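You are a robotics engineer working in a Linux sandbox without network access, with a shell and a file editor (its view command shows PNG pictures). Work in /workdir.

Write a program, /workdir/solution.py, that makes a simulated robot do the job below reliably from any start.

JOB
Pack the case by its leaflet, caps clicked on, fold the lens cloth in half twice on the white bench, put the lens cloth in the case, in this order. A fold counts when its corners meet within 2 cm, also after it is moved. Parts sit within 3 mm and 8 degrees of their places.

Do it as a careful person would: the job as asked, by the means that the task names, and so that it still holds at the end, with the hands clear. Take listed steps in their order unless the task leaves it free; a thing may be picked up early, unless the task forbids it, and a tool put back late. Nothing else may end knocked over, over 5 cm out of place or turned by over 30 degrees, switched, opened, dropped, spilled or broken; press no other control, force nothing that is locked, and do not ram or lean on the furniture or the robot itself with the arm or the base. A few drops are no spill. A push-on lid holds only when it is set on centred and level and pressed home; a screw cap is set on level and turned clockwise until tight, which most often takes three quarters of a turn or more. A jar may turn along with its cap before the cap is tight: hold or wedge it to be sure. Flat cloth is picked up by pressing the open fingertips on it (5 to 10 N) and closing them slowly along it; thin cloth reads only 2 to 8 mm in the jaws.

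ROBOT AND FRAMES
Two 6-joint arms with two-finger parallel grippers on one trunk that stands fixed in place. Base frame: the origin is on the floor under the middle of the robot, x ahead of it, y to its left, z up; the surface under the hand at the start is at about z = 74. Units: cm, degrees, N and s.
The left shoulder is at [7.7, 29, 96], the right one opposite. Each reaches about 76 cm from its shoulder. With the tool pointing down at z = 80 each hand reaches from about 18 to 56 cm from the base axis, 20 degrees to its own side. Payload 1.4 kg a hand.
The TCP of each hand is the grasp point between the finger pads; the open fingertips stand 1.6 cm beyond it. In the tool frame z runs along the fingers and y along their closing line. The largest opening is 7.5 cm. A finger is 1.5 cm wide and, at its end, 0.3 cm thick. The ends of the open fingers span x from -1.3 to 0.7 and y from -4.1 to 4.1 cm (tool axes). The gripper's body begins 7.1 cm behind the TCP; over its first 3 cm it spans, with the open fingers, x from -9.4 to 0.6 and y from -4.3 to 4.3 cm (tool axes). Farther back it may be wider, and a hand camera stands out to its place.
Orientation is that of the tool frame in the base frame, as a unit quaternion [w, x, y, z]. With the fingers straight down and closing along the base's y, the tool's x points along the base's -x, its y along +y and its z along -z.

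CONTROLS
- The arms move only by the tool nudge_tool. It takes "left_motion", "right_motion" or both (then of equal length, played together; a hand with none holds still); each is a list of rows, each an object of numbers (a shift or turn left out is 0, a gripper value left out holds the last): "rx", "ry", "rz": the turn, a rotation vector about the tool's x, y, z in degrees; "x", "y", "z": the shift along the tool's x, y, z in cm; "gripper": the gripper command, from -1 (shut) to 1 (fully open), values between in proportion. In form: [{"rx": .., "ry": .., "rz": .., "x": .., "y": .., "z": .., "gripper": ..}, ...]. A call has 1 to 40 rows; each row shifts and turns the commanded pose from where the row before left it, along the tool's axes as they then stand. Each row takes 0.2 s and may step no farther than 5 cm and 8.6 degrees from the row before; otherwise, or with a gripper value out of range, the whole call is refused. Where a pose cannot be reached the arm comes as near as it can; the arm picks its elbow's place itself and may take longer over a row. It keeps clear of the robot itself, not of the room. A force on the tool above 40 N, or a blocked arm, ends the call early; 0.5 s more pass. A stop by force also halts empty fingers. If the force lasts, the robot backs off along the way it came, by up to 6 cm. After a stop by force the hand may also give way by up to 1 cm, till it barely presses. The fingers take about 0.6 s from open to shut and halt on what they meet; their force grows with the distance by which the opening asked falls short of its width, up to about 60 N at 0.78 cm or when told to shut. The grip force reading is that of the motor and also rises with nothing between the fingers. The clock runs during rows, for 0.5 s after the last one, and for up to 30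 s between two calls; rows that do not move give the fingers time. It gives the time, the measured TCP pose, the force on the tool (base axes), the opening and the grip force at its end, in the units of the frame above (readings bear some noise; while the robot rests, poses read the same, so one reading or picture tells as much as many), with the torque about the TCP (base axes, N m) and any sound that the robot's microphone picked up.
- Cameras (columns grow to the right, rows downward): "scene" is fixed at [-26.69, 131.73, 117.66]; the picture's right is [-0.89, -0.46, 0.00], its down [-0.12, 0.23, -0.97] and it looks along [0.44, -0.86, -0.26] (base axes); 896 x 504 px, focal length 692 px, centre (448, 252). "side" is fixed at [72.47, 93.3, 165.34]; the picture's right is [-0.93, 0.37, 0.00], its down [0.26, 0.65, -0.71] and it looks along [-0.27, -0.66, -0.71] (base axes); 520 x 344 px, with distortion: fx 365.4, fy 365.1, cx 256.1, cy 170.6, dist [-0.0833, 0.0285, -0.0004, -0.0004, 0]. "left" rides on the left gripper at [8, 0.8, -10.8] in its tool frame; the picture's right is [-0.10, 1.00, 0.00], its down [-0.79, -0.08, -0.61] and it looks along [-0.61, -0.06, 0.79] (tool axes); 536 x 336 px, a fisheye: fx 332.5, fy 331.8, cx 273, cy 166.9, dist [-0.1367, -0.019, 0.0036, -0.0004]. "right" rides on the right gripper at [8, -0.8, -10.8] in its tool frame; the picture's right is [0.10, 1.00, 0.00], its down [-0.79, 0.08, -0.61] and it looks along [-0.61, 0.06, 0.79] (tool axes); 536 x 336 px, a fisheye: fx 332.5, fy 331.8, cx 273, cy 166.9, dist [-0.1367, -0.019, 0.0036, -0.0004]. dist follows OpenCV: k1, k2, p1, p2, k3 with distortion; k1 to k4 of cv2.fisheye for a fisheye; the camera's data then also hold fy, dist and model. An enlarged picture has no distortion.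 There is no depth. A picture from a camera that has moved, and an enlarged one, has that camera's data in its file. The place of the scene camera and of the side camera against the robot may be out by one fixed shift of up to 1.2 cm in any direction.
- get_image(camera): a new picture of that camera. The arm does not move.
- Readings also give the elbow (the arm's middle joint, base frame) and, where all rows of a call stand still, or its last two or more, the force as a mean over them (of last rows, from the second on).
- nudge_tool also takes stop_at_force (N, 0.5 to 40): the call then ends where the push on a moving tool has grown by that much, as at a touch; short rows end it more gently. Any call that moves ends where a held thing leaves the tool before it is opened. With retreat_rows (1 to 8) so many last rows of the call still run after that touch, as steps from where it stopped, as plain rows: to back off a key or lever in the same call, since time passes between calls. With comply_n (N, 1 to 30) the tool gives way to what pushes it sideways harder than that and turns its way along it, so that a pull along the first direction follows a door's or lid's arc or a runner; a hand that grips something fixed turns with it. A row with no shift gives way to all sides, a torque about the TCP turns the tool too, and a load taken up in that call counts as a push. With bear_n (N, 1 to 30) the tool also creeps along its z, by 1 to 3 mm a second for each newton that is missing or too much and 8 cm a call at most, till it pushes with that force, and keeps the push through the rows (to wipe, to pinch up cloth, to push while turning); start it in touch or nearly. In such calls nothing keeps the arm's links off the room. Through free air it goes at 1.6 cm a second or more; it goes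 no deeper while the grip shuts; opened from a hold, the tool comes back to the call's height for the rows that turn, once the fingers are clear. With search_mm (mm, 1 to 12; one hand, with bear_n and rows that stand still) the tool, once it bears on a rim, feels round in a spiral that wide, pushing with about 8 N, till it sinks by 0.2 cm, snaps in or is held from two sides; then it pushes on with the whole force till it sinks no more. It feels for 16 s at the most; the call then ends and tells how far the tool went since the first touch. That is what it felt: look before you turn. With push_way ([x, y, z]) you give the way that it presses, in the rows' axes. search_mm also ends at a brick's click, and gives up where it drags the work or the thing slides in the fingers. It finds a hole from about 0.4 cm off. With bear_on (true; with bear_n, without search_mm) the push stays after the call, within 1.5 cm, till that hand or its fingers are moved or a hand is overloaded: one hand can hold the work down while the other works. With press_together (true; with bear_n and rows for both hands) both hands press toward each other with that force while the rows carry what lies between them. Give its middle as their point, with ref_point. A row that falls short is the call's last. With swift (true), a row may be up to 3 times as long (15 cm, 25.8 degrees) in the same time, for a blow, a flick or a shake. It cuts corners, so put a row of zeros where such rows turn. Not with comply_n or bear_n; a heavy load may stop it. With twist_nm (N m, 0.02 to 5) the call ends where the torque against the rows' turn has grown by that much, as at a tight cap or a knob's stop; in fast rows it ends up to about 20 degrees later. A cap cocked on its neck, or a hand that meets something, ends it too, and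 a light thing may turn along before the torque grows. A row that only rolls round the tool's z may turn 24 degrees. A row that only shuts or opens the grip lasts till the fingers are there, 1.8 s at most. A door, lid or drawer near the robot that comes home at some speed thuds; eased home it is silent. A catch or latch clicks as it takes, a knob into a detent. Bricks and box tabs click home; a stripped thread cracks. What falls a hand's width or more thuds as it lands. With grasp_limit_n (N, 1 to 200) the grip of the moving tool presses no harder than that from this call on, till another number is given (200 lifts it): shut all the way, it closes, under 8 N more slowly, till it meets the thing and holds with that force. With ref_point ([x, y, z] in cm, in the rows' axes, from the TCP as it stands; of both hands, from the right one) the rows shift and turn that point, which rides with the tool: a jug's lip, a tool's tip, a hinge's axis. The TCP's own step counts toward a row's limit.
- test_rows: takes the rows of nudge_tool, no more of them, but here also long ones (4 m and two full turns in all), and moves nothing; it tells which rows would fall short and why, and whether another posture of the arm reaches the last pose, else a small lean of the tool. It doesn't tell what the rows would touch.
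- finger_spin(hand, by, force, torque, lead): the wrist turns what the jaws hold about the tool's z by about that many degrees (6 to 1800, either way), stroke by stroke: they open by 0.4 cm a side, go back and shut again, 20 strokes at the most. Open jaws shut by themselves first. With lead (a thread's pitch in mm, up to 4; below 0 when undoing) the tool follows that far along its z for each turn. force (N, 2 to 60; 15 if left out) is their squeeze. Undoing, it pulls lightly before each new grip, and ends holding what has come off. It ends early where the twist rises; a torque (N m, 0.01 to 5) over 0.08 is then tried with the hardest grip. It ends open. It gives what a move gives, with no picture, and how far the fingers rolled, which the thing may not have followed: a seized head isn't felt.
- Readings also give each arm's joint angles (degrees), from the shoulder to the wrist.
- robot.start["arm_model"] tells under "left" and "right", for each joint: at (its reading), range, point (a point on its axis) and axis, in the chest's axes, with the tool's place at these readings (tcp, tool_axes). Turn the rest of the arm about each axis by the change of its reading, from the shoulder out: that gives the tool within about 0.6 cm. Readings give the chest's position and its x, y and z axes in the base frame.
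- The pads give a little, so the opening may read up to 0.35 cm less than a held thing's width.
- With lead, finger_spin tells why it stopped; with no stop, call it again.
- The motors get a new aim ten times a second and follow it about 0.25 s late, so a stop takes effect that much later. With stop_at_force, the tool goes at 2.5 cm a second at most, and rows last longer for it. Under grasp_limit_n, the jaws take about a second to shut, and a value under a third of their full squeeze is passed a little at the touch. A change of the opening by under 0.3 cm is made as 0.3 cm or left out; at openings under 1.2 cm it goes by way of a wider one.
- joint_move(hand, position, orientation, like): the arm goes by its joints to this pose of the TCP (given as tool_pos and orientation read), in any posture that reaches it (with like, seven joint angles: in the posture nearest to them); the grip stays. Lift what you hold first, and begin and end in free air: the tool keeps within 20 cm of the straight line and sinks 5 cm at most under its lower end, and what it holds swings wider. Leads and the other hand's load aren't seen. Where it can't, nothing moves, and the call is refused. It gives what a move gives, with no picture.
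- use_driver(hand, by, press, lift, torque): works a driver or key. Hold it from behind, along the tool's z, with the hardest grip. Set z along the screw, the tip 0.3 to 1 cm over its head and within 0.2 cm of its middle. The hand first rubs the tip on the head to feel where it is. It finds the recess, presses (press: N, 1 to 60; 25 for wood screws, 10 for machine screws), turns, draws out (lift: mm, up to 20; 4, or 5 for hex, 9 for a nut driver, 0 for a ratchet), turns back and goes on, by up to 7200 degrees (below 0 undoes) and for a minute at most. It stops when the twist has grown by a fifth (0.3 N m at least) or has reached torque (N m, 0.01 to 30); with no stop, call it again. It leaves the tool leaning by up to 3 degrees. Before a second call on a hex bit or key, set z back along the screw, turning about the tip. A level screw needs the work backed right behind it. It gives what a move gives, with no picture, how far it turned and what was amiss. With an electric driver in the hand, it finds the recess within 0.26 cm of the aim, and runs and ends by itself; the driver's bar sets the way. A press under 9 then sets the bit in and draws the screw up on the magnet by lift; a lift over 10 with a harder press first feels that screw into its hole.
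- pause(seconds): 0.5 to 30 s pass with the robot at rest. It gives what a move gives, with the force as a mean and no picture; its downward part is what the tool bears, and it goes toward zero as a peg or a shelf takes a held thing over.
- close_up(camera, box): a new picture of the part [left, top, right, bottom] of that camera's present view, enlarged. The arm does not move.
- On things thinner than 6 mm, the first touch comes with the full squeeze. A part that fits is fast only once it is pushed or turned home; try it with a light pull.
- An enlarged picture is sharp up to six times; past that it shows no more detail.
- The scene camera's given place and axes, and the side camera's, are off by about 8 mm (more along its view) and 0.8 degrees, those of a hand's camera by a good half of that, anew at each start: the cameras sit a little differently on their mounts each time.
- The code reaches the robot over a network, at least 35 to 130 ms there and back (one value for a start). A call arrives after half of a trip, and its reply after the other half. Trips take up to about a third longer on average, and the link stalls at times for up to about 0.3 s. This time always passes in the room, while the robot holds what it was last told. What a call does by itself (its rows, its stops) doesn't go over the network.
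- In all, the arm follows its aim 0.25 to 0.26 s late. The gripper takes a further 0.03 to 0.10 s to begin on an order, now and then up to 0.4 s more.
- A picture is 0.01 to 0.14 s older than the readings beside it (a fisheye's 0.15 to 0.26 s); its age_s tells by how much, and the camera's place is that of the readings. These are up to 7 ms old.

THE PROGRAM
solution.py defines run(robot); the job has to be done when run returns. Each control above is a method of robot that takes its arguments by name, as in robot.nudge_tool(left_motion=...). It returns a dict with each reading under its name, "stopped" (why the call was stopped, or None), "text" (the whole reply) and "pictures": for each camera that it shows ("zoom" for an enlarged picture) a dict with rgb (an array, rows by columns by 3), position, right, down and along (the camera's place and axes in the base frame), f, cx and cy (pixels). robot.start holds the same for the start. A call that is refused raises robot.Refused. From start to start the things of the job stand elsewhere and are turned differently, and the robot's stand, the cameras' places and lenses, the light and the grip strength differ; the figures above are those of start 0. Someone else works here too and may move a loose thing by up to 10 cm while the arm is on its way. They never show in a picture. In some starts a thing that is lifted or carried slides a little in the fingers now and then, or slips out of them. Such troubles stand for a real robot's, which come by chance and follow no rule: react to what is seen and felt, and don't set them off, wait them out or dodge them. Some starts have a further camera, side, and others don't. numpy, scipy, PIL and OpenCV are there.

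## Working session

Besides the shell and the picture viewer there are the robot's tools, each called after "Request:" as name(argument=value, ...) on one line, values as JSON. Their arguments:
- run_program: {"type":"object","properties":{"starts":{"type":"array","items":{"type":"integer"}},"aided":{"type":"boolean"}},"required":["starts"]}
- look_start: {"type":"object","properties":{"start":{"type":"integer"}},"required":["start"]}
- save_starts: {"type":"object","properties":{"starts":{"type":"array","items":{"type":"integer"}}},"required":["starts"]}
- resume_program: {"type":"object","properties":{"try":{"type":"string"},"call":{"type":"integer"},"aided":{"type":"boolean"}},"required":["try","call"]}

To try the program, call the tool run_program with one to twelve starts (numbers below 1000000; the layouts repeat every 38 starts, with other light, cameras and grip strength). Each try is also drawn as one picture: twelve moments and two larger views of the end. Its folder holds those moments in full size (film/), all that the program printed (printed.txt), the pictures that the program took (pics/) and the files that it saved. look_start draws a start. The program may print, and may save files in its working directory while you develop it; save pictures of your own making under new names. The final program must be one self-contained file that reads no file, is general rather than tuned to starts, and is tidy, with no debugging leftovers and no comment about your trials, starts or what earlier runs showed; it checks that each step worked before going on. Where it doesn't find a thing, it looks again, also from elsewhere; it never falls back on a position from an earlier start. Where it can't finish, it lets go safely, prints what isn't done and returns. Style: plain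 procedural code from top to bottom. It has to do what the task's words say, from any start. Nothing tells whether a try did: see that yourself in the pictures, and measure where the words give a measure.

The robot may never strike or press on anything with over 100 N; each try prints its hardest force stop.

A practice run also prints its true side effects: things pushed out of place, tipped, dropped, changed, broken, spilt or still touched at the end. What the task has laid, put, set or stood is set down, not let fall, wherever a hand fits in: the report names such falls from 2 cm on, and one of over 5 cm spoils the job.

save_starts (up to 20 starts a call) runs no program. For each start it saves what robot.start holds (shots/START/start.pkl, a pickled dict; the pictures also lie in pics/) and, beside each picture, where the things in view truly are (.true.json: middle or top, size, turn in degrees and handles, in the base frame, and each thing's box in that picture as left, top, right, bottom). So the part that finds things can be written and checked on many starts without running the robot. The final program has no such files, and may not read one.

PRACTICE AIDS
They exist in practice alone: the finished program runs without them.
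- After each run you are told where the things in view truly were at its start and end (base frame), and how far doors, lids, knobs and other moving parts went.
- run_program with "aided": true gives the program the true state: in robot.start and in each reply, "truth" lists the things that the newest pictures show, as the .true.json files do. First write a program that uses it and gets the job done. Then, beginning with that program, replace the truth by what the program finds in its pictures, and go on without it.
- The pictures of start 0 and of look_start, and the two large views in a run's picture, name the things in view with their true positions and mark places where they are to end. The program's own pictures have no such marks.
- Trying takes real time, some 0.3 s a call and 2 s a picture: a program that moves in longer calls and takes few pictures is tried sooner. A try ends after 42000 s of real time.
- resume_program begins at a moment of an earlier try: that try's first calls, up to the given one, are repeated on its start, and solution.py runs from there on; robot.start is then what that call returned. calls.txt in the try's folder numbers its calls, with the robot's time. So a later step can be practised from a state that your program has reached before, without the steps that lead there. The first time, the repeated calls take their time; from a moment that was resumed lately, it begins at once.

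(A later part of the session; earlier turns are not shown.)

```bash
cd /workdir/dev; ls; wc -l p*.py; cat p8.py
```

```text
b.sh
b2.py
bak1
bak2
bay.py
bc.py
bc2.py
c0.py
cal.pkl
cl.py
cn.py
cr.py
cx.py
dbg.py
dp.py
dup.py
e.py
e1.py
e2.py
e3.py
e4.py
e5.py
ed.py
f1.py
f1s.py
f2.py
f3.py
f4.py
feas.py
feas2.py
fin.py
final_v1.py
fl.py
fl2.py
fs.py
g1.py
g2.py
gp.py
hg.py
hh.py
hi.py
k1.py
la.py
last.py
last.sh
lay.py
laymont.py
lb.py
lf.py
lg.py
lib0.py
log.txt
lv.py
ly.py
ly2.py
ly3.py
mc.py
mk.sh
mock.py
mont.py
mv.py
mv2.py
nip.py
off.py
old1
p1.py
p2.py
p3.py
p3_v13.py
p4.py
p5.py
p6.py
p7.py
p7_v4.py
p7_v5.py
p7_v6.py
p8.py
p8_old.py
p8_sfold.py
p8_v10.py
p8_v11.py
p8_v12.py
p8_v13.py
p8_v14.py
p8_v15.py
p8_v16.py
p8_v17.py
p8_v18.py
p8_v2.py
p8_v3.py
p8_v4.py
p8_v5.py
p8_v6.py
p8_v7.py
p8_v8.py
p8_v9.py
p9.py
pa.py
pf.py
pg.py
ph.py
pk.py
pk0.pkl
pk1.pkl
pk2.py
pl.py
pn.py
ps.py
pv.py
pw.py
queue.txt
r1.py
r2.py
rg.py
rim.py
rr.py
rt.py
rx.py
sc.py
sg.py
sh.py
sight.pkl
sight2.pkl
sp.py
sq
stg.py
stops.py
summ.py
sv.py
sw.py
sw2.py
t1.py
t10.py
t11.py
t12.py
t13.py
t14.py
t15.py
t16.py
t17.py
t18.py
t19.py
t2.py
t20.py
t21.py
t22.py
t23.py
t24.py
t25.py
t26.py
t27.py
t28.py
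t29.py
t3.py
t30.py
t31.py
t32.py
t33.py
t34.py
t35.py
t36.py
t4.py
t40.py
t41.py
t42.py
t5.py
t50.py
t51.py
t52.py
t53.py
t6.py
t60.py
t61.py
t62.py
t63.py
t64.py
t7.py
t70.py
t71.py
t72.py
t73.py
t74.py
t75.py
t76.py
t8.py
t80.py
t81.py
t82.py
t83.py
t9.py
t90.py
t91.py
t92.py
tr.py
tv.py
un.py
un2.py
v.py
v1.py
v2.py
v3.py
va2.py
var.py
vis0.py
vv.py
vw.py
wt.py
x1.py
x10.py
x11.py
x12.py
x13.py
x14.py
x15.py
x16.py
x17.py
x18.py
x19.py
x2.py
x20.py
x21.py
x22.py
x23.py
x24.py
x25.py
x26.py
x27.py
x28.py
x29.py
x3.py
x30.py
x31.py
x32.py
x4.py
x40.py
x41.py
x5.py
x50.py
x51.py
x52.py
x6.py
x60.py
x7.py
x8.py
x9.py
y0.py
y1.py
y2.py
y3.py
y4.py
z1.py
z2.py
z3.py
z4.py
z5.py
z6.py
z7.py
z8.py
z9.py
za.py
zb.py
zc.py
zd.py
ze.py
zf.py
zm.py
zs
zv.py
   207 p1.py
   256 p2.py
   300 p3.py
   295 p3_v13.py
   313 p4.py
    87 p5.py
   359 p6.py
   117 p7.py
   114 p7_v4.py
   128 p7_v5.py
   114 p7_v6.py
   564 p8.py
   180 p8_old.py
   366 p8_sfold.py
   505 p8_v10.py
   505 p8_v11.py
   510 p8_v12.py
   529 p8_v13.py
   532 p8_v14.py
   534 p8_v15.py
   545 p8_v16.py
   551 p8_v17.py
   559 p8_v18.py
   313 p8_v2.py
   318 p8_v3.py
   352 p8_v4.py
   407 p8_v5.py
   441 p8_v6.py
   438 p8_v7.py
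   465 p8_v8.py
   512 p8_v9.py
    66 p9.py
    17 pa.py
    13 pf.py
    16 pg.py
    13 ph.py
    10 pk.py
    12 pk2.py
    10 pl.py
     6 pn.py
    13 ps.py
    17 pv.py
    17 pw.py
 11626 total
# ---------------------------------------------------------------- handling the cloth

TIP = shift(.7, 0, 1.6)     # the corner of the fingertips that meets the bench
LEANS = np.array([(turn, pitch, roll) for turn in range(-36, 37, 12) for pitch in (-15, -5, 5, 15, 25, 35, 40, 45)
                  for roll in range(-45, 61, 15)], float)
UPRIGHT = LEANS[(LEANS[:, 2] == 0) & (LEANS[:, 1] > 0)]
# First fold: how far from the cloth's side and past its middle each hand pinches, and its roll in laying down.
INSET, PAST, ROLL = {'left': .65, 'right': 1.2}, {'left': .45, 'right': -.13}, {'left': 15, 'right': 45}
SKEW = -2                   # degrees by which these pinches are turned, against the shear between the halves
GIRTH = np.array([8, 8, 8, 8, 6, 5, 4.5, 4.5, 4.5, 4.5])    # radii of an arm, from the shoulder to the hand
LOOSE, SQUARE, STRICT = (25, 50, 45), (16, 50, 45), (10, 30, 12)       # leeways of a lean
NO_WAY = 50                 # the cost of what cannot be done
# Ways of the fingertips: distance to the side on which the cloth comes to lie, and height.
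HOVER = np.array([(0, 0), (0, 7)])
LAY = np.array([(20, 14.5), (19, 12.2), (14, 10.3), (9, 7), (5, 3.5), (0, 1.2)])
SWING = .8                  # degrees by which the line of the hands turns for each cm of laying down
PULLS = (13, 17, 21)        # how far the strip may be drawn in as its near end is lifted
HEM = np.array([3, .33])    # how far a scooped corner comes to lie beyond the fingertips, ahead and to the left
EDGE = {'left': 2.9, 'right': 1.1}      # how far from the strip's sides the hands scoop


def leaning(points, yaw, leans):
    """Tool poses with the fingertips at the points, for each lean (turn, pitch and roll) from the yaw."""
    turn, pitch, roll = np.reshape(leans, (-1, 3)).T
    R = Rotation.from_euler('ZXY', np.c_[yaw + turn, roll, 180 - pitch], degrees=True).as_matrix()
    poses = np.tile(np.eye(4), np.shape(points)[:-1] + (len(R), 1, 1))
    poses[..., :3, :3], poses[..., :3, 3] = R, np.asarray(points)[..., None, :] - R @ TIP[:3, 3]
    return poses


def way_points(places, line, way):
    """The points of a way that ends at each of the places, coming from the left of the line."""
    xy = np.reshape(places, (-1, 1, 2)) + way[:, :1] * direction(line + 90)
    return np.dstack([xy, np.broadcast_to(BENCH + way[:, 1], xy.shape[:2])])


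def lean_costs(hand, points, yaw, leans, liked=(0, 15, 0), fence=(0, np.inf), leeway=LOOSE):
    """What each lean costs at each point; much if out of reach, in the way of things, or beyond the fence.

    The fence keeps the hands apart. It is given by its bearing and its distance from the fingertips.
    """
    hull = few_hand_points(5) - TIP[:3, 3]
    cloud = hull[hull[:, 2] < -3] @ leaning(np.zeros(3), yaw, leans)[:, :3, :3].transpose(0, 2, 1)
    room = joint_room(hand, leaning(points, yaw, leans))
    free = (room > -8) & ((cloud[..., :2] @ direction(fence[0])).max(1) < fence[1])
    index = np.nonzero(free)
    cloud = points[index[:-1]][:, None] + cloud[index[-1]]
    free[index] = (on_map(W['floor'], cloud) < cloud[..., 2] - 1).all(1)
    return (3 * np.exp(-np.maximum(room, -8) / 3) + NO_WAY * (room < 0) + 9 * NO_WAY * ~free
            + (((leans - liked) / leeway) ** 2).sum(1))


def line_ends(middles, line, span):
    """Place, yaw and fence of each hand on a line: far apart both face along it, close together they face each other."""
    left, right = (middles + s * span / 2 * direction(line) for s in (1, -1))
    if span > 20:
        return {'right': (right, line, (line, 7.5)), 'left': (left, line, (line + 180, span - 9))}
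    return {'right': (right, line, (line, 3.5)), 'left': (left, line + 180, (line + 180, 2.4))}


def skeleton(hand, poses):
    """Middles of balls, with the radii in GIRTH, that fill the arm at each of the poses."""
    q = np.radians(joints_for(hand, poses))
    out = np.c_[direction(-SIDE[hand] * np.degrees(q[:, 0])), np.zeros(len(q))]
    angles = np.c_[q[:, 1], q[:, 1] + q[:, 2] - np.pi / 2, q[:, 1] + q[:, 2]][:, [0, 0, 0, 1, 2, 2, 2, 2], None]
    links = np.array([8.8, 8.8, 8.8, 6, 6.1, 6.1, 6.1, 6.1])[:, None] * (np.sin(angles) * out[:, None] + np.cos(angles) * [0, 0, 1])
    arm = [6, 30 * SIDE[hand], 96] + 2 * out[:, None] + np.cumsum(links, 1)
    return np.hstack([arm, placed_points(poses, np.array([(-4.4, 0, -16.6), (-4.4, 0, -11)]))])


def lean_pair(point, line, span, liked, leeway=LOOSE):
    """The cost and the poses of the best leans for both hands around a point, with the arms clear of each other."""
    costs, poses, balls = [], [], []
    for hand, (place, yaw, fence) in line_ends(point[:2], line, span).items():
        cost = lean_costs(hand, np.r_[place, point[2]][None], yaw, LEANS, liked[hand], fence, leeway)[0]
        good = cost.argsort()[:60]
        costs.append(cost[good])
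        poses.append(leaning(np.r_[place, point[2]], yaw, LEANS[good]))
        balls.append(skeleton(hand, poses[-1]))
    gaps = (norm(balls[0][:, None, :, None] - balls[1][:, None]) - GIRTH[:, None] - GIRTH).min((2, 3))
    cost = costs[0][:, None] + costs[1] + np.exp(np.minimum(4 - gaps, 6))
    i, j = np.unravel_index(cost.argmin(), cost.shape)
    note(('gap', gaps[i, j]))
    return cost[i, j], {'right': poses[0][i], 'left': poses[1][j]}


def both_cost(middles, line, span, way):
    """For each middle the cost of having both hands upright on the line, at the heights of the way."""
    return sum(lean_costs(hand, way_points(places, line, way), yaw, UPRIGHT, fence=fence, leeway=SQUARE).mean(1).min(-1)
               for hand, (places, yaw, fence) in line_ends(middles, line, span).items())


def lay_cost(end, line, span):
    """The cost of drawing the hanging cloth down till the fingertips are around the end."""
    liked, way = {hand: (0, 20, ROLL[hand]) for hand in SIDE}, LAY[[0, 3, -1]]
    return np.mean([lean_pair(point, line + SWING * aside, span, liked, LOOSE if aside else STRICT)[0]
                    for point, aside in zip(way_points(end, line, way)[0], way[:, 0])])


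def flip_costs(middles, line, width, length, pull):
    """For each middle of a strip, the cost of laying its near end on its far end."""
    ahead, span = direction(line - 90), width - sum(EDGE.values())
    starts = middles - (length / 2 - 3) * ahead
    room = (middles - pull * ahead)[:, 0] - abs(ahead[1]) * width / 2 - W['front']
    return (both_cost(starts - ahead, line, span, HOVER) + both_cost(starts - (pull - 8) * ahead, line, span, np.array([(0, 13)]))
            + both_cost(starts + (length - 1 - pull) * ahead, line, span, HOVER) + room / 15 + NO_WAY * (room < 2) + (pull - 13) / 2)


def free_places(line, width, length, step=2.0):
    """Middles at which such a rectangle lies on the bench, clear of all things."""
    middles = grid_points(np.arange(W['front'] + 6, 62, step), np.arange(-40, 40, step))[:, :2]
    ground = spots((middles[:, None], line, width, length), *grid_points(*[np.linspace(-1, 1, 15)] * 2).T[:2])
    return middles[((on_map(W['floor'], ground) == BENCH) & (ground[..., 0] > W['front'])).all(1)]


def cheapest(options, what):
    """The rest of the option whose first entry, its cost, is the lowest."""
    best = min(options, key=lambda option: option[0], default=[np.inf])
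    note(('cost', what, round(best[0], 1)))
    if best[0] > NO_WAY / 3:
        raise Trouble('there is no way to ' + what)
    return best[1:]


def fingertips(hand):
    return (tool_now(hand) @ TIP)[:3, 3]


def gather(hands, widths, steps=np.zeros(3)):
    """Closes the fingers through the widths while each hand's command is shifted by the steps.

    A fold that slips between the fingers stops the robot; then the rest is sent anew.
    """
    steps = np.broadcast_to(steps, (len(widths), 3))
    angles = {hand: np.array([joints_for(hand, shift(*step) @ W['command'][hand]) for step in steps]) for hand in hands}
    rows = np.arange(len(widths))
    for _ in range(4):
        if send({hand: q[rows] for hand, q in angles.items()}, widths[rows]):
            break
        done = abs(widths - max(map(opening, hands))).argmin()
        rows = np.r_[done, done:len(widths)]


def bear_down(hand, force):
    for _ in range(3):
        height = fingertips(hand)[2]
        if press(hand, TIP, force) and height - fingertips(hand)[2] < .6:
            break


def land(hand, down, width, force):
    """Presses the open fingertips on the cloth at the pose."""
    glide(hand, shift(z=.8) @ down, 1.5, width)
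    settle(hand, shift(z=.8) @ down, within=(.15, .15, .4, .7, .7, 3))
    glide(hand, shift(z=-.2) @ down, .4)
    bear_down(hand, force)


def pinch(hands, width, sweep=(0, 0)):
    """Closes the fingers along the cloth on which they press; gives the hands that have not got it.

    With a sweep the hands move that way meanwhile, so that the finger on that side stays where it is.
    The press is eased before the fingers shut, or cloth would jam under them.
    """
    W['squeeze'].update(dict.fromkeys(hands, 200))
    widths = np.arange(width, 1.25, -.35 if any(sweep) else -.2)
    gather(hands, widths, np.c_[np.outer((width - widths) / 2 + 1.3, sweep), (widths - width) / 20])
    for hand in hands:
        press(hand, TIP, 1.5)
    gather(hands, np.zeros(2))
    for hand in hands:
        press(hand, TIP, 0)
        if opening(hand) > .6 and any(sweep):       # a layer is caught under a fingertip
            note(('aim', 'jam', hand, opening(hand)))
            glide(hand, shift(z=.5) @ tool_now(hand), .2, opening(hand) + .35)
            gather([hand], np.zeros(3))
            note(('aim', 'jam', hand, opening(hand)))
    return [hand for hand in hands if opening(hand) < .08]


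def scoop(downs, inward, width, tilt):
    """Gathers all layers at an edge of the cloth: one finger sweeps in over the bench while the other stays on the cloth.

    The hands lean onto the sweeping finger by the tilt.
    """
    for hand, down in downs.items():
        tip = (down @ TIP)[:3, 3]
        land(hand, pose(rot(tilt * np.r_[inward[1], -inward[0], 0]), tip) @ shift(*-tip) @ down, width, 6)
    note('landed2')
    return pinch(downs, width, inward)


def glide_all(ends):
    follow(paths_to({hand: tool_now(hand) for hand in ends}, ends, 1))


def lift(hands, height):
    glide_all({hand: shift(z=height) @ tool_now(hand) for hand in hands})


def unpinch(hands, width, height=6):
    """Opens the fingers and lifts them off."""
    widths = np.minimum(np.arange(1.3, width + 1, .6), width)
    follow({hand: [tool_now(hand)] * len(widths) for hand in hands}, widths)
    lift(hands, height)


def slide(piece, goal, goal_line):
    """Draws the cloth over the bench under both fingertips, till its middle lies at the goal."""
    middle, line, width, length = piece
    steps = np.linspace(0, 1, 3 + int(max(norm(goal - middle), abs(goal_line - line) / 3) / 1.5))
    frames = np.array([pose(rot([0, 0, line - 90 + k * (goal_line - line)]), [*(middle + k * (goal - middle)), BENCH])
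                       for k in steps])
    options = []
    for x, y, _ in grid_points(np.array([-1, 0, 1]) * (length / 2 - 5), np.array([-1, 0, 1]) * (width / 2 - 5.5)):
        way = apply(frames[-1], [x, y, 0]) - apply(frames[0], [x, y, 0])
        lead = unit(way) @ (apply(frames[0], [x, y, 0]) - frames[0][:3, 3])
        for hand in SIDE:
            for yaw in range(-180, 180, 30):
                for pitch in (5, 20, 35):
                    poses = frames @ tool([x, y, 0], yaw, pitch) @ inv(TIP)
                    room, cloud = joint_room(hand, poses).min(), placed_points(poses, few_hand_points(6))
                    if room > 2 and (on_map(W['floor'], cloud) < cloud[..., 2] + 1).all():
                        options.append((-norm(way) - lead + pitch / 10 + 20 / room, hand, poses))
    hand, poses = cheapest(options, 'slide the cloth into reach')
    use(hand)
    travel(hand, shift(z=2) @ poses[0], 6)
    settle(hand, shift(z=.6) @ poses[0], within=(.5, .5, .4, .6, .6, 5))
    follow({hand: [poses[0]] * 8 + list(poses)}, bear_n=3)
    lag = (poses[-1] @ TIP)[:2, 3] - fingertips(hand)[:2]       # the soft wrist stays behind by about as much each time
    follow({hand: path_to(tool_now(hand), shift(*unit(lag) * min(norm(lag), 2)) @ poses[-1], least=8)}, bear_n=3)
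    note(('aim', 'slide', hand, piece, goal, goal_line, (poses[0] @ TIP)[:2, 3] - middle, lag, (poses[-1] @ TIP)[:2, 3] - fingertips(hand)[:2]))
    glide(hand, shift(z=4) @ tool_now(hand), 1.5)


def flat_costs(middles, line, width, length):
< truncated lines 550-600 >
... of the flat cloth till it is midway between the two corners."""
    line, place, out = piece[1], (down @ TIP)[:2, 3], direction(piece[1]) * SIDE[hand]
    corners, side, ahead = spots(piece, [1, -1], SIDE[hand]), spots(piece, 0, SIDE[hand]), direction(line - 90)
    view = view_from_above(hand, down, corners)
    seen = [see_corner(view, corner, bearing(corner - piece[0])) for corner in corners]
    edge = see_edge(view, side - 2.5 * ahead, 5 * ahead, -out)
    moves = [found - corner for found, corner in zip(seen, corners) if found is not None]
    note(('aim', hand, *seen, edge))
    if edge is None and not moves:
        raise Trouble('the cloth is not where it was')
    if len(moves) == 2 and abs((moves[0] - moves[1]) @ ahead) > 2:      # one of them does not lie flat
        moves = [min(moves, key=lambda move: abs(move @ ahead))]
    moved = np.mean(moves or [np.zeros(2)], 0)
    outward = (moved @ out if edge is None else -edge) - INSET[hand]
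    return shift(*side - place + (moved @ ahead + PAST[hand]) * ahead + outward * out) @ down


def move_line(point, line, span, liked, leeway=LOOSE, width=None):
    """Brings the fingertips of both hands together onto a line around a point; with a width they open on the way."""
    for _ in range(3):
        left, right = fingertips('left'), fingertips('right')
        start, start_line, ways = (left + right) / 2, bearing(left - right), {hand: [tool_now(hand)] for hand in SIDE}
        for k in np.linspace(0, 1, 2 + int(max(norm(point - start) / 6, abs(line - start_line) / 15)))[1:]:
            poses = lean_pair(start + k * (point - start), start_line + k * (line - start_line), span, liked, leeway)[1]
            for hand, way in paths_to({hand: way[-1] for hand, way in ways.items()}, poses, .4 if width else 1.5, 4).items():
                ways[hand] += way
        widths = width and np.minimum(opening('left') + .7 * np.arange(2, len(ways['left']) + 1), width)
        done = follow({hand: way[1:] for hand, way in ways.items()}, widths)
        if min(map(opening, SIDE)) < .06:
            raise Trouble('the cloth slipped from the fingers')
        if done:
            return poses
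    raise Trouble('the hands met something')


def plan_strip(piece):
    """Where the fingertips end the first fold, and on what line, so that both hands reach the strip for the second."""
    middle, line, width, length = piece
    span, options = width - sum(INSET.values()), []
    for margin in (1.7, .8):
        W['floor'] = floor_map(margin)
        for goal_line in range(-20, 31, 10):
            middles, left = free_places(goal_line, width + 2 * margin, length / 2 + 3, 1.5), direction(goal_line + 90)
            ends = middles - (length / 4 - 2.3) * left
            cost = np.min([np.mean([flip_costs(middles + astray * left, goal_line + 90, length / 2, width, pull)
                                    for astray in (0, 1.5 * margin)], 0) for pull in PULLS], 0) + norm(middles - middle) / 100
            for i in (cost + both_cost(ends, goal_line, span, LAY[-1:]) / 10).argsort()[:12]:
                options.append(((cost[i] + lay_cost(ends[i], goal_line, span)) / 5 + abs(goal_line) / 500, ends[i], goal_line))
        if any(option[0] < 3 for option in options):
            break
    return cheapest(options, 'lay down the folded cloth')


def fold_first(piece):
    """Lifts the cloth by both ends of its midline, so that the halves hang together, and draws it down as a strip."""
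    middle, line, width, length = piece
    goal, goal_line = plan_strip(piece)
    W['floor'] = floor_map(.8)
    leans, downs = {}, {}
    park('left')
    for hand, (place, yaw, fence) in line_ends(middle, line, width - sum(INSET.values())).items():
        leans[hand] = upright_lean(hand, place, yaw, fence)
        downs[hand] = aim_between(hand, leaning(np.r_[place, BENCH], yaw + SKEW, leans[hand])[0], piece)
    note(('fold', goal, goal_line, *leans.values()))
    empty = list(downs)
    for gape in (4.2, 4.6, 5.2):
        for hand in empty:
            land(hand, downs[hand], gape, 8)
        pinch(empty, gape)
        lift(empty, 1.5)
        empty = [hand for hand in SIDE if opening(hand) < .08]
        if not empty:
            break
        note(('aim', 'again', empty))
        lift(empty, 2)
    else:
        raise Trouble('the hands did not get the cloth')
    note('pinched')
    left, right = fingertips('left'), fingertips('right')
    span, rolled = norm(left - right) - .3, {hand: (0, leans[hand][1], ROLL[hand]) for hand in SIDE}
    lift(SIDE, 2)
    move_line((left + right) / 2 + [0, 0, 15.5], bearing(left - right), span, leans)
    for k, point in enumerate(way_points(goal, goal_line, LAY)[0]):
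        move_line(point, goal_line + SWING * LAY[k, 0], span, *((leans,) if k < 1 else (rolled,) if k < 4 else (rolled, STRICT)))
    unpinch(SIDE, 3.5)
    note('rel')
    park_both()
    return goal + (length / 4 - 2.3) * direction(goal_line + 90), goal_line + 90, length / 2, width


def scoop_end(piece):
    """Scoops up both layers of the strip's near end. Gives the leans, and how far from the side the left hand holds."""
    _, line, width, _ = piece
    axes = direction(line + np.array([-90, 0]))
    ends = line_ends(spots(piece, -1, 0) + [.85, (EDGE['right'] - EDGE['left']) / 2] @ axes, line, width - sum(EDGE.values()))
    leans, corners, empty = {hand: upright_lean(hand, *end) for hand, end in ends.items()}, {}, list(ends)
    note(('aim', 'leans', *leans.values()))
    park('left')
    for _ in range(4):
        downs = {}
        for hand in empty:
            corner, down = spots(piece, -1, SIDE[hand]), leaning(np.r_[ends[hand][0], BENCH], ends[hand][1], leans[hand])[0]
            seen = see_corner(view_from_above(hand, down, [corner]), corner, line + 90 - 45 * SIDE[hand])
            note(('aim', hand, corner, seen))
            corners[hand] = corner if seen is None else seen
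            downs[hand] = shift(*corners[hand] - corner) @ down
        empty = scoop(downs, axes[0], 5.9, 4)
        note('shut2')
        if not empty:
            inset, holds = (corners['left'] - fingertips('left')[:2]) @ axes[1], {hand: tool_now(hand) for hand in SIDE}
            glide_all({hand: shift(*.9 * axes[0], 4) @ T for hand, T in holds.items()})
            left_behind = cloth_share(look('left'), fingertips('left') - [*1.8 * axes[0], 2.5], .6)
            note(('aim', 'behind', round(left_behind, 2)))
            note('lifted2')
            empty = [hand for hand in SIDE if opening(hand) < .08 or hand == 'left' and left_behind > .15]
            if not empty:
                return leans, inset
            glide_all({hand: shift(*-axes[0] * (hand in empty), .5) @ T for hand, T in holds.items()})
        unpinch(empty, 3)
    raise Trouble('the hands do not get both layers of the cloth')


def brush(hand, end, way):
    """Brushes the top layer of the cloth along the way, with fingertips that come down slantwise to the end pose."""
    for _ in range(2):
        glide(hand, shift(*-way, 3) @ end, 1.5, 1.2)
        settle(hand, shift(*-way, 1.3) @ end, within=(.3, .3, .25, 2, 2, 3))
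        glide(hand, end, .4)
        glide(hand, shift(z=3) @ end, 1)


def smooth_hem(laid, axes):
    """Lets go of the rolled hem and unrolls it: the front finger opens over it while the other holds the cloth.

    At the loose corners the top layer is then brushed up to the next.
    """
    unpinch(laid, 2, 1.5)
    follow({hand: [shift(z=z) @ tool_now(hand) for z in (.7, 1.4, 2.3, 3.5)] for hand in laid}, 3.5)
    note('free2')
    skim, places = rot(-4 * np.r_[axes[1], 0]), {}
    for hand, T in laid.items():
        place = places[hand] = np.r_[(T @ TIP)[:2, 3] - 3 * axes[0], BENCH]
        down = pose(skim @ tool(place, *heading(T))[:3, :3], place) @ inv(TIP)
        glide(hand, shift(z=5) @ down, 1.5, 1.2)
        land(hand, down, 1.2, 4)
    note('borne2')
    end = tool(np.r_[places['left'][:2] + .5 * axes[0], fingertips('left')[2]], *heading(laid['left'])) @ inv(TIP)
    widths = np.arange(1.6, 7.3, .4)
    gather(laid, widths, np.outer((widths - 1.2) / 2 + 1, skim[:, :2] @ axes[0]))
    lift(laid, 7)
    note('stroked2')
    brush('left', end, 5 * axes[0])
    lift(['left'], 4)


def fold_second(piece):
    """Lays the strip's near end on its far end and strokes it flat."""
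    middle, line, width, length = piece
    axes = direction(line + np.array([-90, 0]))
    pull = cheapest([(flip_costs(middle[None], line, width, length, pull)[0] / 5, pull) for pull in PULLS], 'fold the strip')[0]
    leans, inset = scoop_end(piece)
    start, across = (fingertips('left') + fingertips('right'))[:2] / 2, (fingertips('left') - fingertips('right'))[:2]
    span, turn = norm(across) - .2, 0
    for along, z in (6.1 - pull, 13), (9.1 - pull, 10.5):
        move_line(np.r_[start + along * axes[0], BENCH + z], bearing(across), span, leans)
    note('way2')
    far = spots(piece, 1, 1) + [-pull, 2.4] @ axes
    for along, aside, z in (-5, 1.5, 5), (-2.5, 1.5, 2.7), (0, .5, 1.8), (0, 0, .8):
        end = far + ([along, aside - inset] - HEM) @ axes - span / 2 * direction(line + turn)
        poses = move_line(np.r_[end, BENCH + z], line + turn, span, leans, STRICT)
        seen = see_corner(look('left'), far, line - 45) if aside else None
        note(('aim', 'far', far, seen, round(inset, 1)))
        far = far if seen is None else seen
        other = see_corner(look('right'), far - width * axes[1], line - 135, height=1.2) if aside and not along else None
        turn = turn if other is None else np.clip(bearing(far - other) - line, -6, 6)
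    for hand, T in poses.items():
        settle(hand, T @ TIP, TIP, (.15, .15, .3, 4, 4, 8), 4)
    note('laid2')
    smooth_hem(poses, axes)
    note('rel2')
    park('right')
    W['active'] = 'left'
    return far - [length / 4, width / 2] @ axes, line, width, length / 2


# ---------------------------------------------------------------- bringing the folded cloth into the case

NIP = 1.8       # how far from the closed corner the fingertips pinch
GAPE = 4.8      # how wide they open for it
TRAIL = 10.0    # how far behind the fingertips lies the point about which the dragged cloth turns
LANE = -21.0    # the x, in the case's frame, along which it passes the case


def drag_way(place, course, reach):
    """Points of the fingertips and courses that draw the cloth along the front of the case and slantwise into the bay.

    The cloth's middle is reach behind the fingertips.
    """
    case = W['scene']['case']
    slant = direction(45)
    pivot = apply(inv(case), np.r_[place - TRAIL * direction(course), BENCH])[:2]
    stations = [(LANE, min(pivot[1] - 8, CASE_HALF[1] + 12)), BAY_MIDDLE + LANE * slant / slant[0],
                BAY_MIDDLE - (TRAIL - reach + .8) * slant]
    stations = stations[2 if pivot[1] - pivot[0] < BAY_MIDDLE[1] + 4 else 1 if pivot[1] < CASE_HALF[1] + 14 else 0:]
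    pivots, courses = [pivot], [course - bearing(case[:, 0])]
    for station in stations:
        turn = (bearing(station - pivots[-1]) - courses[-1] + 180) % 360 - 180
        swing, run = 1 + int(abs(turn) / 9), 1 + int(norm(station - pivots[-1]) / 2)
        pivots += [pivots[-1]] * swing + list(np.linspace(pivots[-1], station, run + 1)[1:])
        courses += list(courses[-1] + turn * np.minimum(np.arange(1, swing + run + 1) / swing, 1))
    xy = np.array(pivots) + TRAIL * direction(np.array(courses))
    outside = (abs(xy) - CASE_HALF).max(1)
    heights = np.interp(outside, [4, 8], [CASE_RIM + 1.5, 1.6])
    return apply(case, np.c_[xy, heights]), np.array(courses) + bearing(case[:, 0])


def plan_drag(points, courses):
    """The hand, its pose for the pinch and its poses along as much of the way as is best done with one hold."""
    holds = []
    for hand in SIDE:
        for flip in (0, 180):
            along = np.array([lean_costs(hand, p[None], c + flip, LEANS, (0, 20, 0))[0] for p, c in zip(points, courses)])
            take = np.array([lean_costs(hand, way_points(p[:2], 0, HOVER), c + flip, UPRIGHT, (0, 20, 0))[0].mean(0)
                             for p, c in zip(points, courses)]) + (UPRIGHT[:, 0] / 12) ** 2 + 9 * (points[:, 2:] > BENCH + 2)
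            holds.append((hand, flip, along, take))
    rest = np.zeros(len(points))
    for i in range(len(points) - 2, -1, -1):
        options = [(2 + take[i].min() + np.maximum.accumulate(along[i:].min(1))[1:] + rest[i + 1:], hand, flip, along, take)
                   for hand, flip, along, take in holds]
        cost, hand, flip, along, take = min(options, key=lambda option: option[0].min())
        rest[i] = cost.min()
    cheapest([(rest[0] - 4,)], 'bring the cloth to the case')
    poses = [leaning(p, c + flip, LEANS[k])[0] for p, c, k in zip(points[:cost.argmin() + 2], courses, along.argmin(1))]
    return hand, leaning(np.r_[points[0, :2], BENCH], courses[0] + flip, UPRIGHT[take[0].argmin()])[0], poses


def drag(hand, down, poses):
    """Pinches the cloth at the pose down and draws it through the poses, as far as it stays in the fingers."""
    land(hand, down, GAPE, 5)
    if pinch([hand], GAPE):
        return
    note('nipped')
    way = sum((path_to(A, B, 1.5, 5) for A, B in zip([tool_now(hand)] + poses, poses)), [])
    for i in range(0, len(way), 12):
        if not follow({hand: way[i:i + 12]}) or opening(hand) < .08:
            return
        note('dragged')
    glide(hand, shift(z=BENCH + 1.2 - fingertips(hand)[2]) @ tool_now(hand), .6)


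def stow(piece, course):
    """Draws the folded cloth by its closed corner, which points along the course, till it is seen in the bay."""
    for _ in range(7):
        middle, line, width, length = piece
        reach = np.hypot(width, length) / 2 - NIP
        place = middle + reach * direction(course)
        points, courses = drag_way(place, course, reach)
        hand, down, poses = plan_drag(points, courses)
        note(('drag', hand, place, course, heading(down), len(poses), len(points)))
        use(hand)
        travel(hand, shift(z=7) @ down, 6)
        corner = place + NIP * direction(course)
        seen = see_corner(look(hand), corner, course, 4, .7)
        drag(hand, down if seen is None else shift(*seen - corner) @ down, poses[1:])
        course = courses[norm(points[:, :2] - fingertips(hand)[:2]).argmin()]
        piece = fingertips(hand)[:2] - reach * direction(course), course + 45, width, length
        unpinch([hand], 4.5)
        note('left')
        piece = rectangle(see_cloth(hand, piece), course + 45)
        course = piece[1] - 45
        note(('aim', 'bay', apply(inv(W['scene']['case']), [*piece[0], BENCH])[:2] - BAY_MIDDLE, piece[1:]))
        if max(piece[2:]) > 1.5 * max(width, length):
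            raise Trouble('the cloth has come unfolded')
        if (abs(apply(inv(W['scene']['case']), [*piece[0], BENCH])[:2] - BAY_MIDDLE) < 3).all():
            return
    raise Trouble('the cloth does not get into the bay')
```

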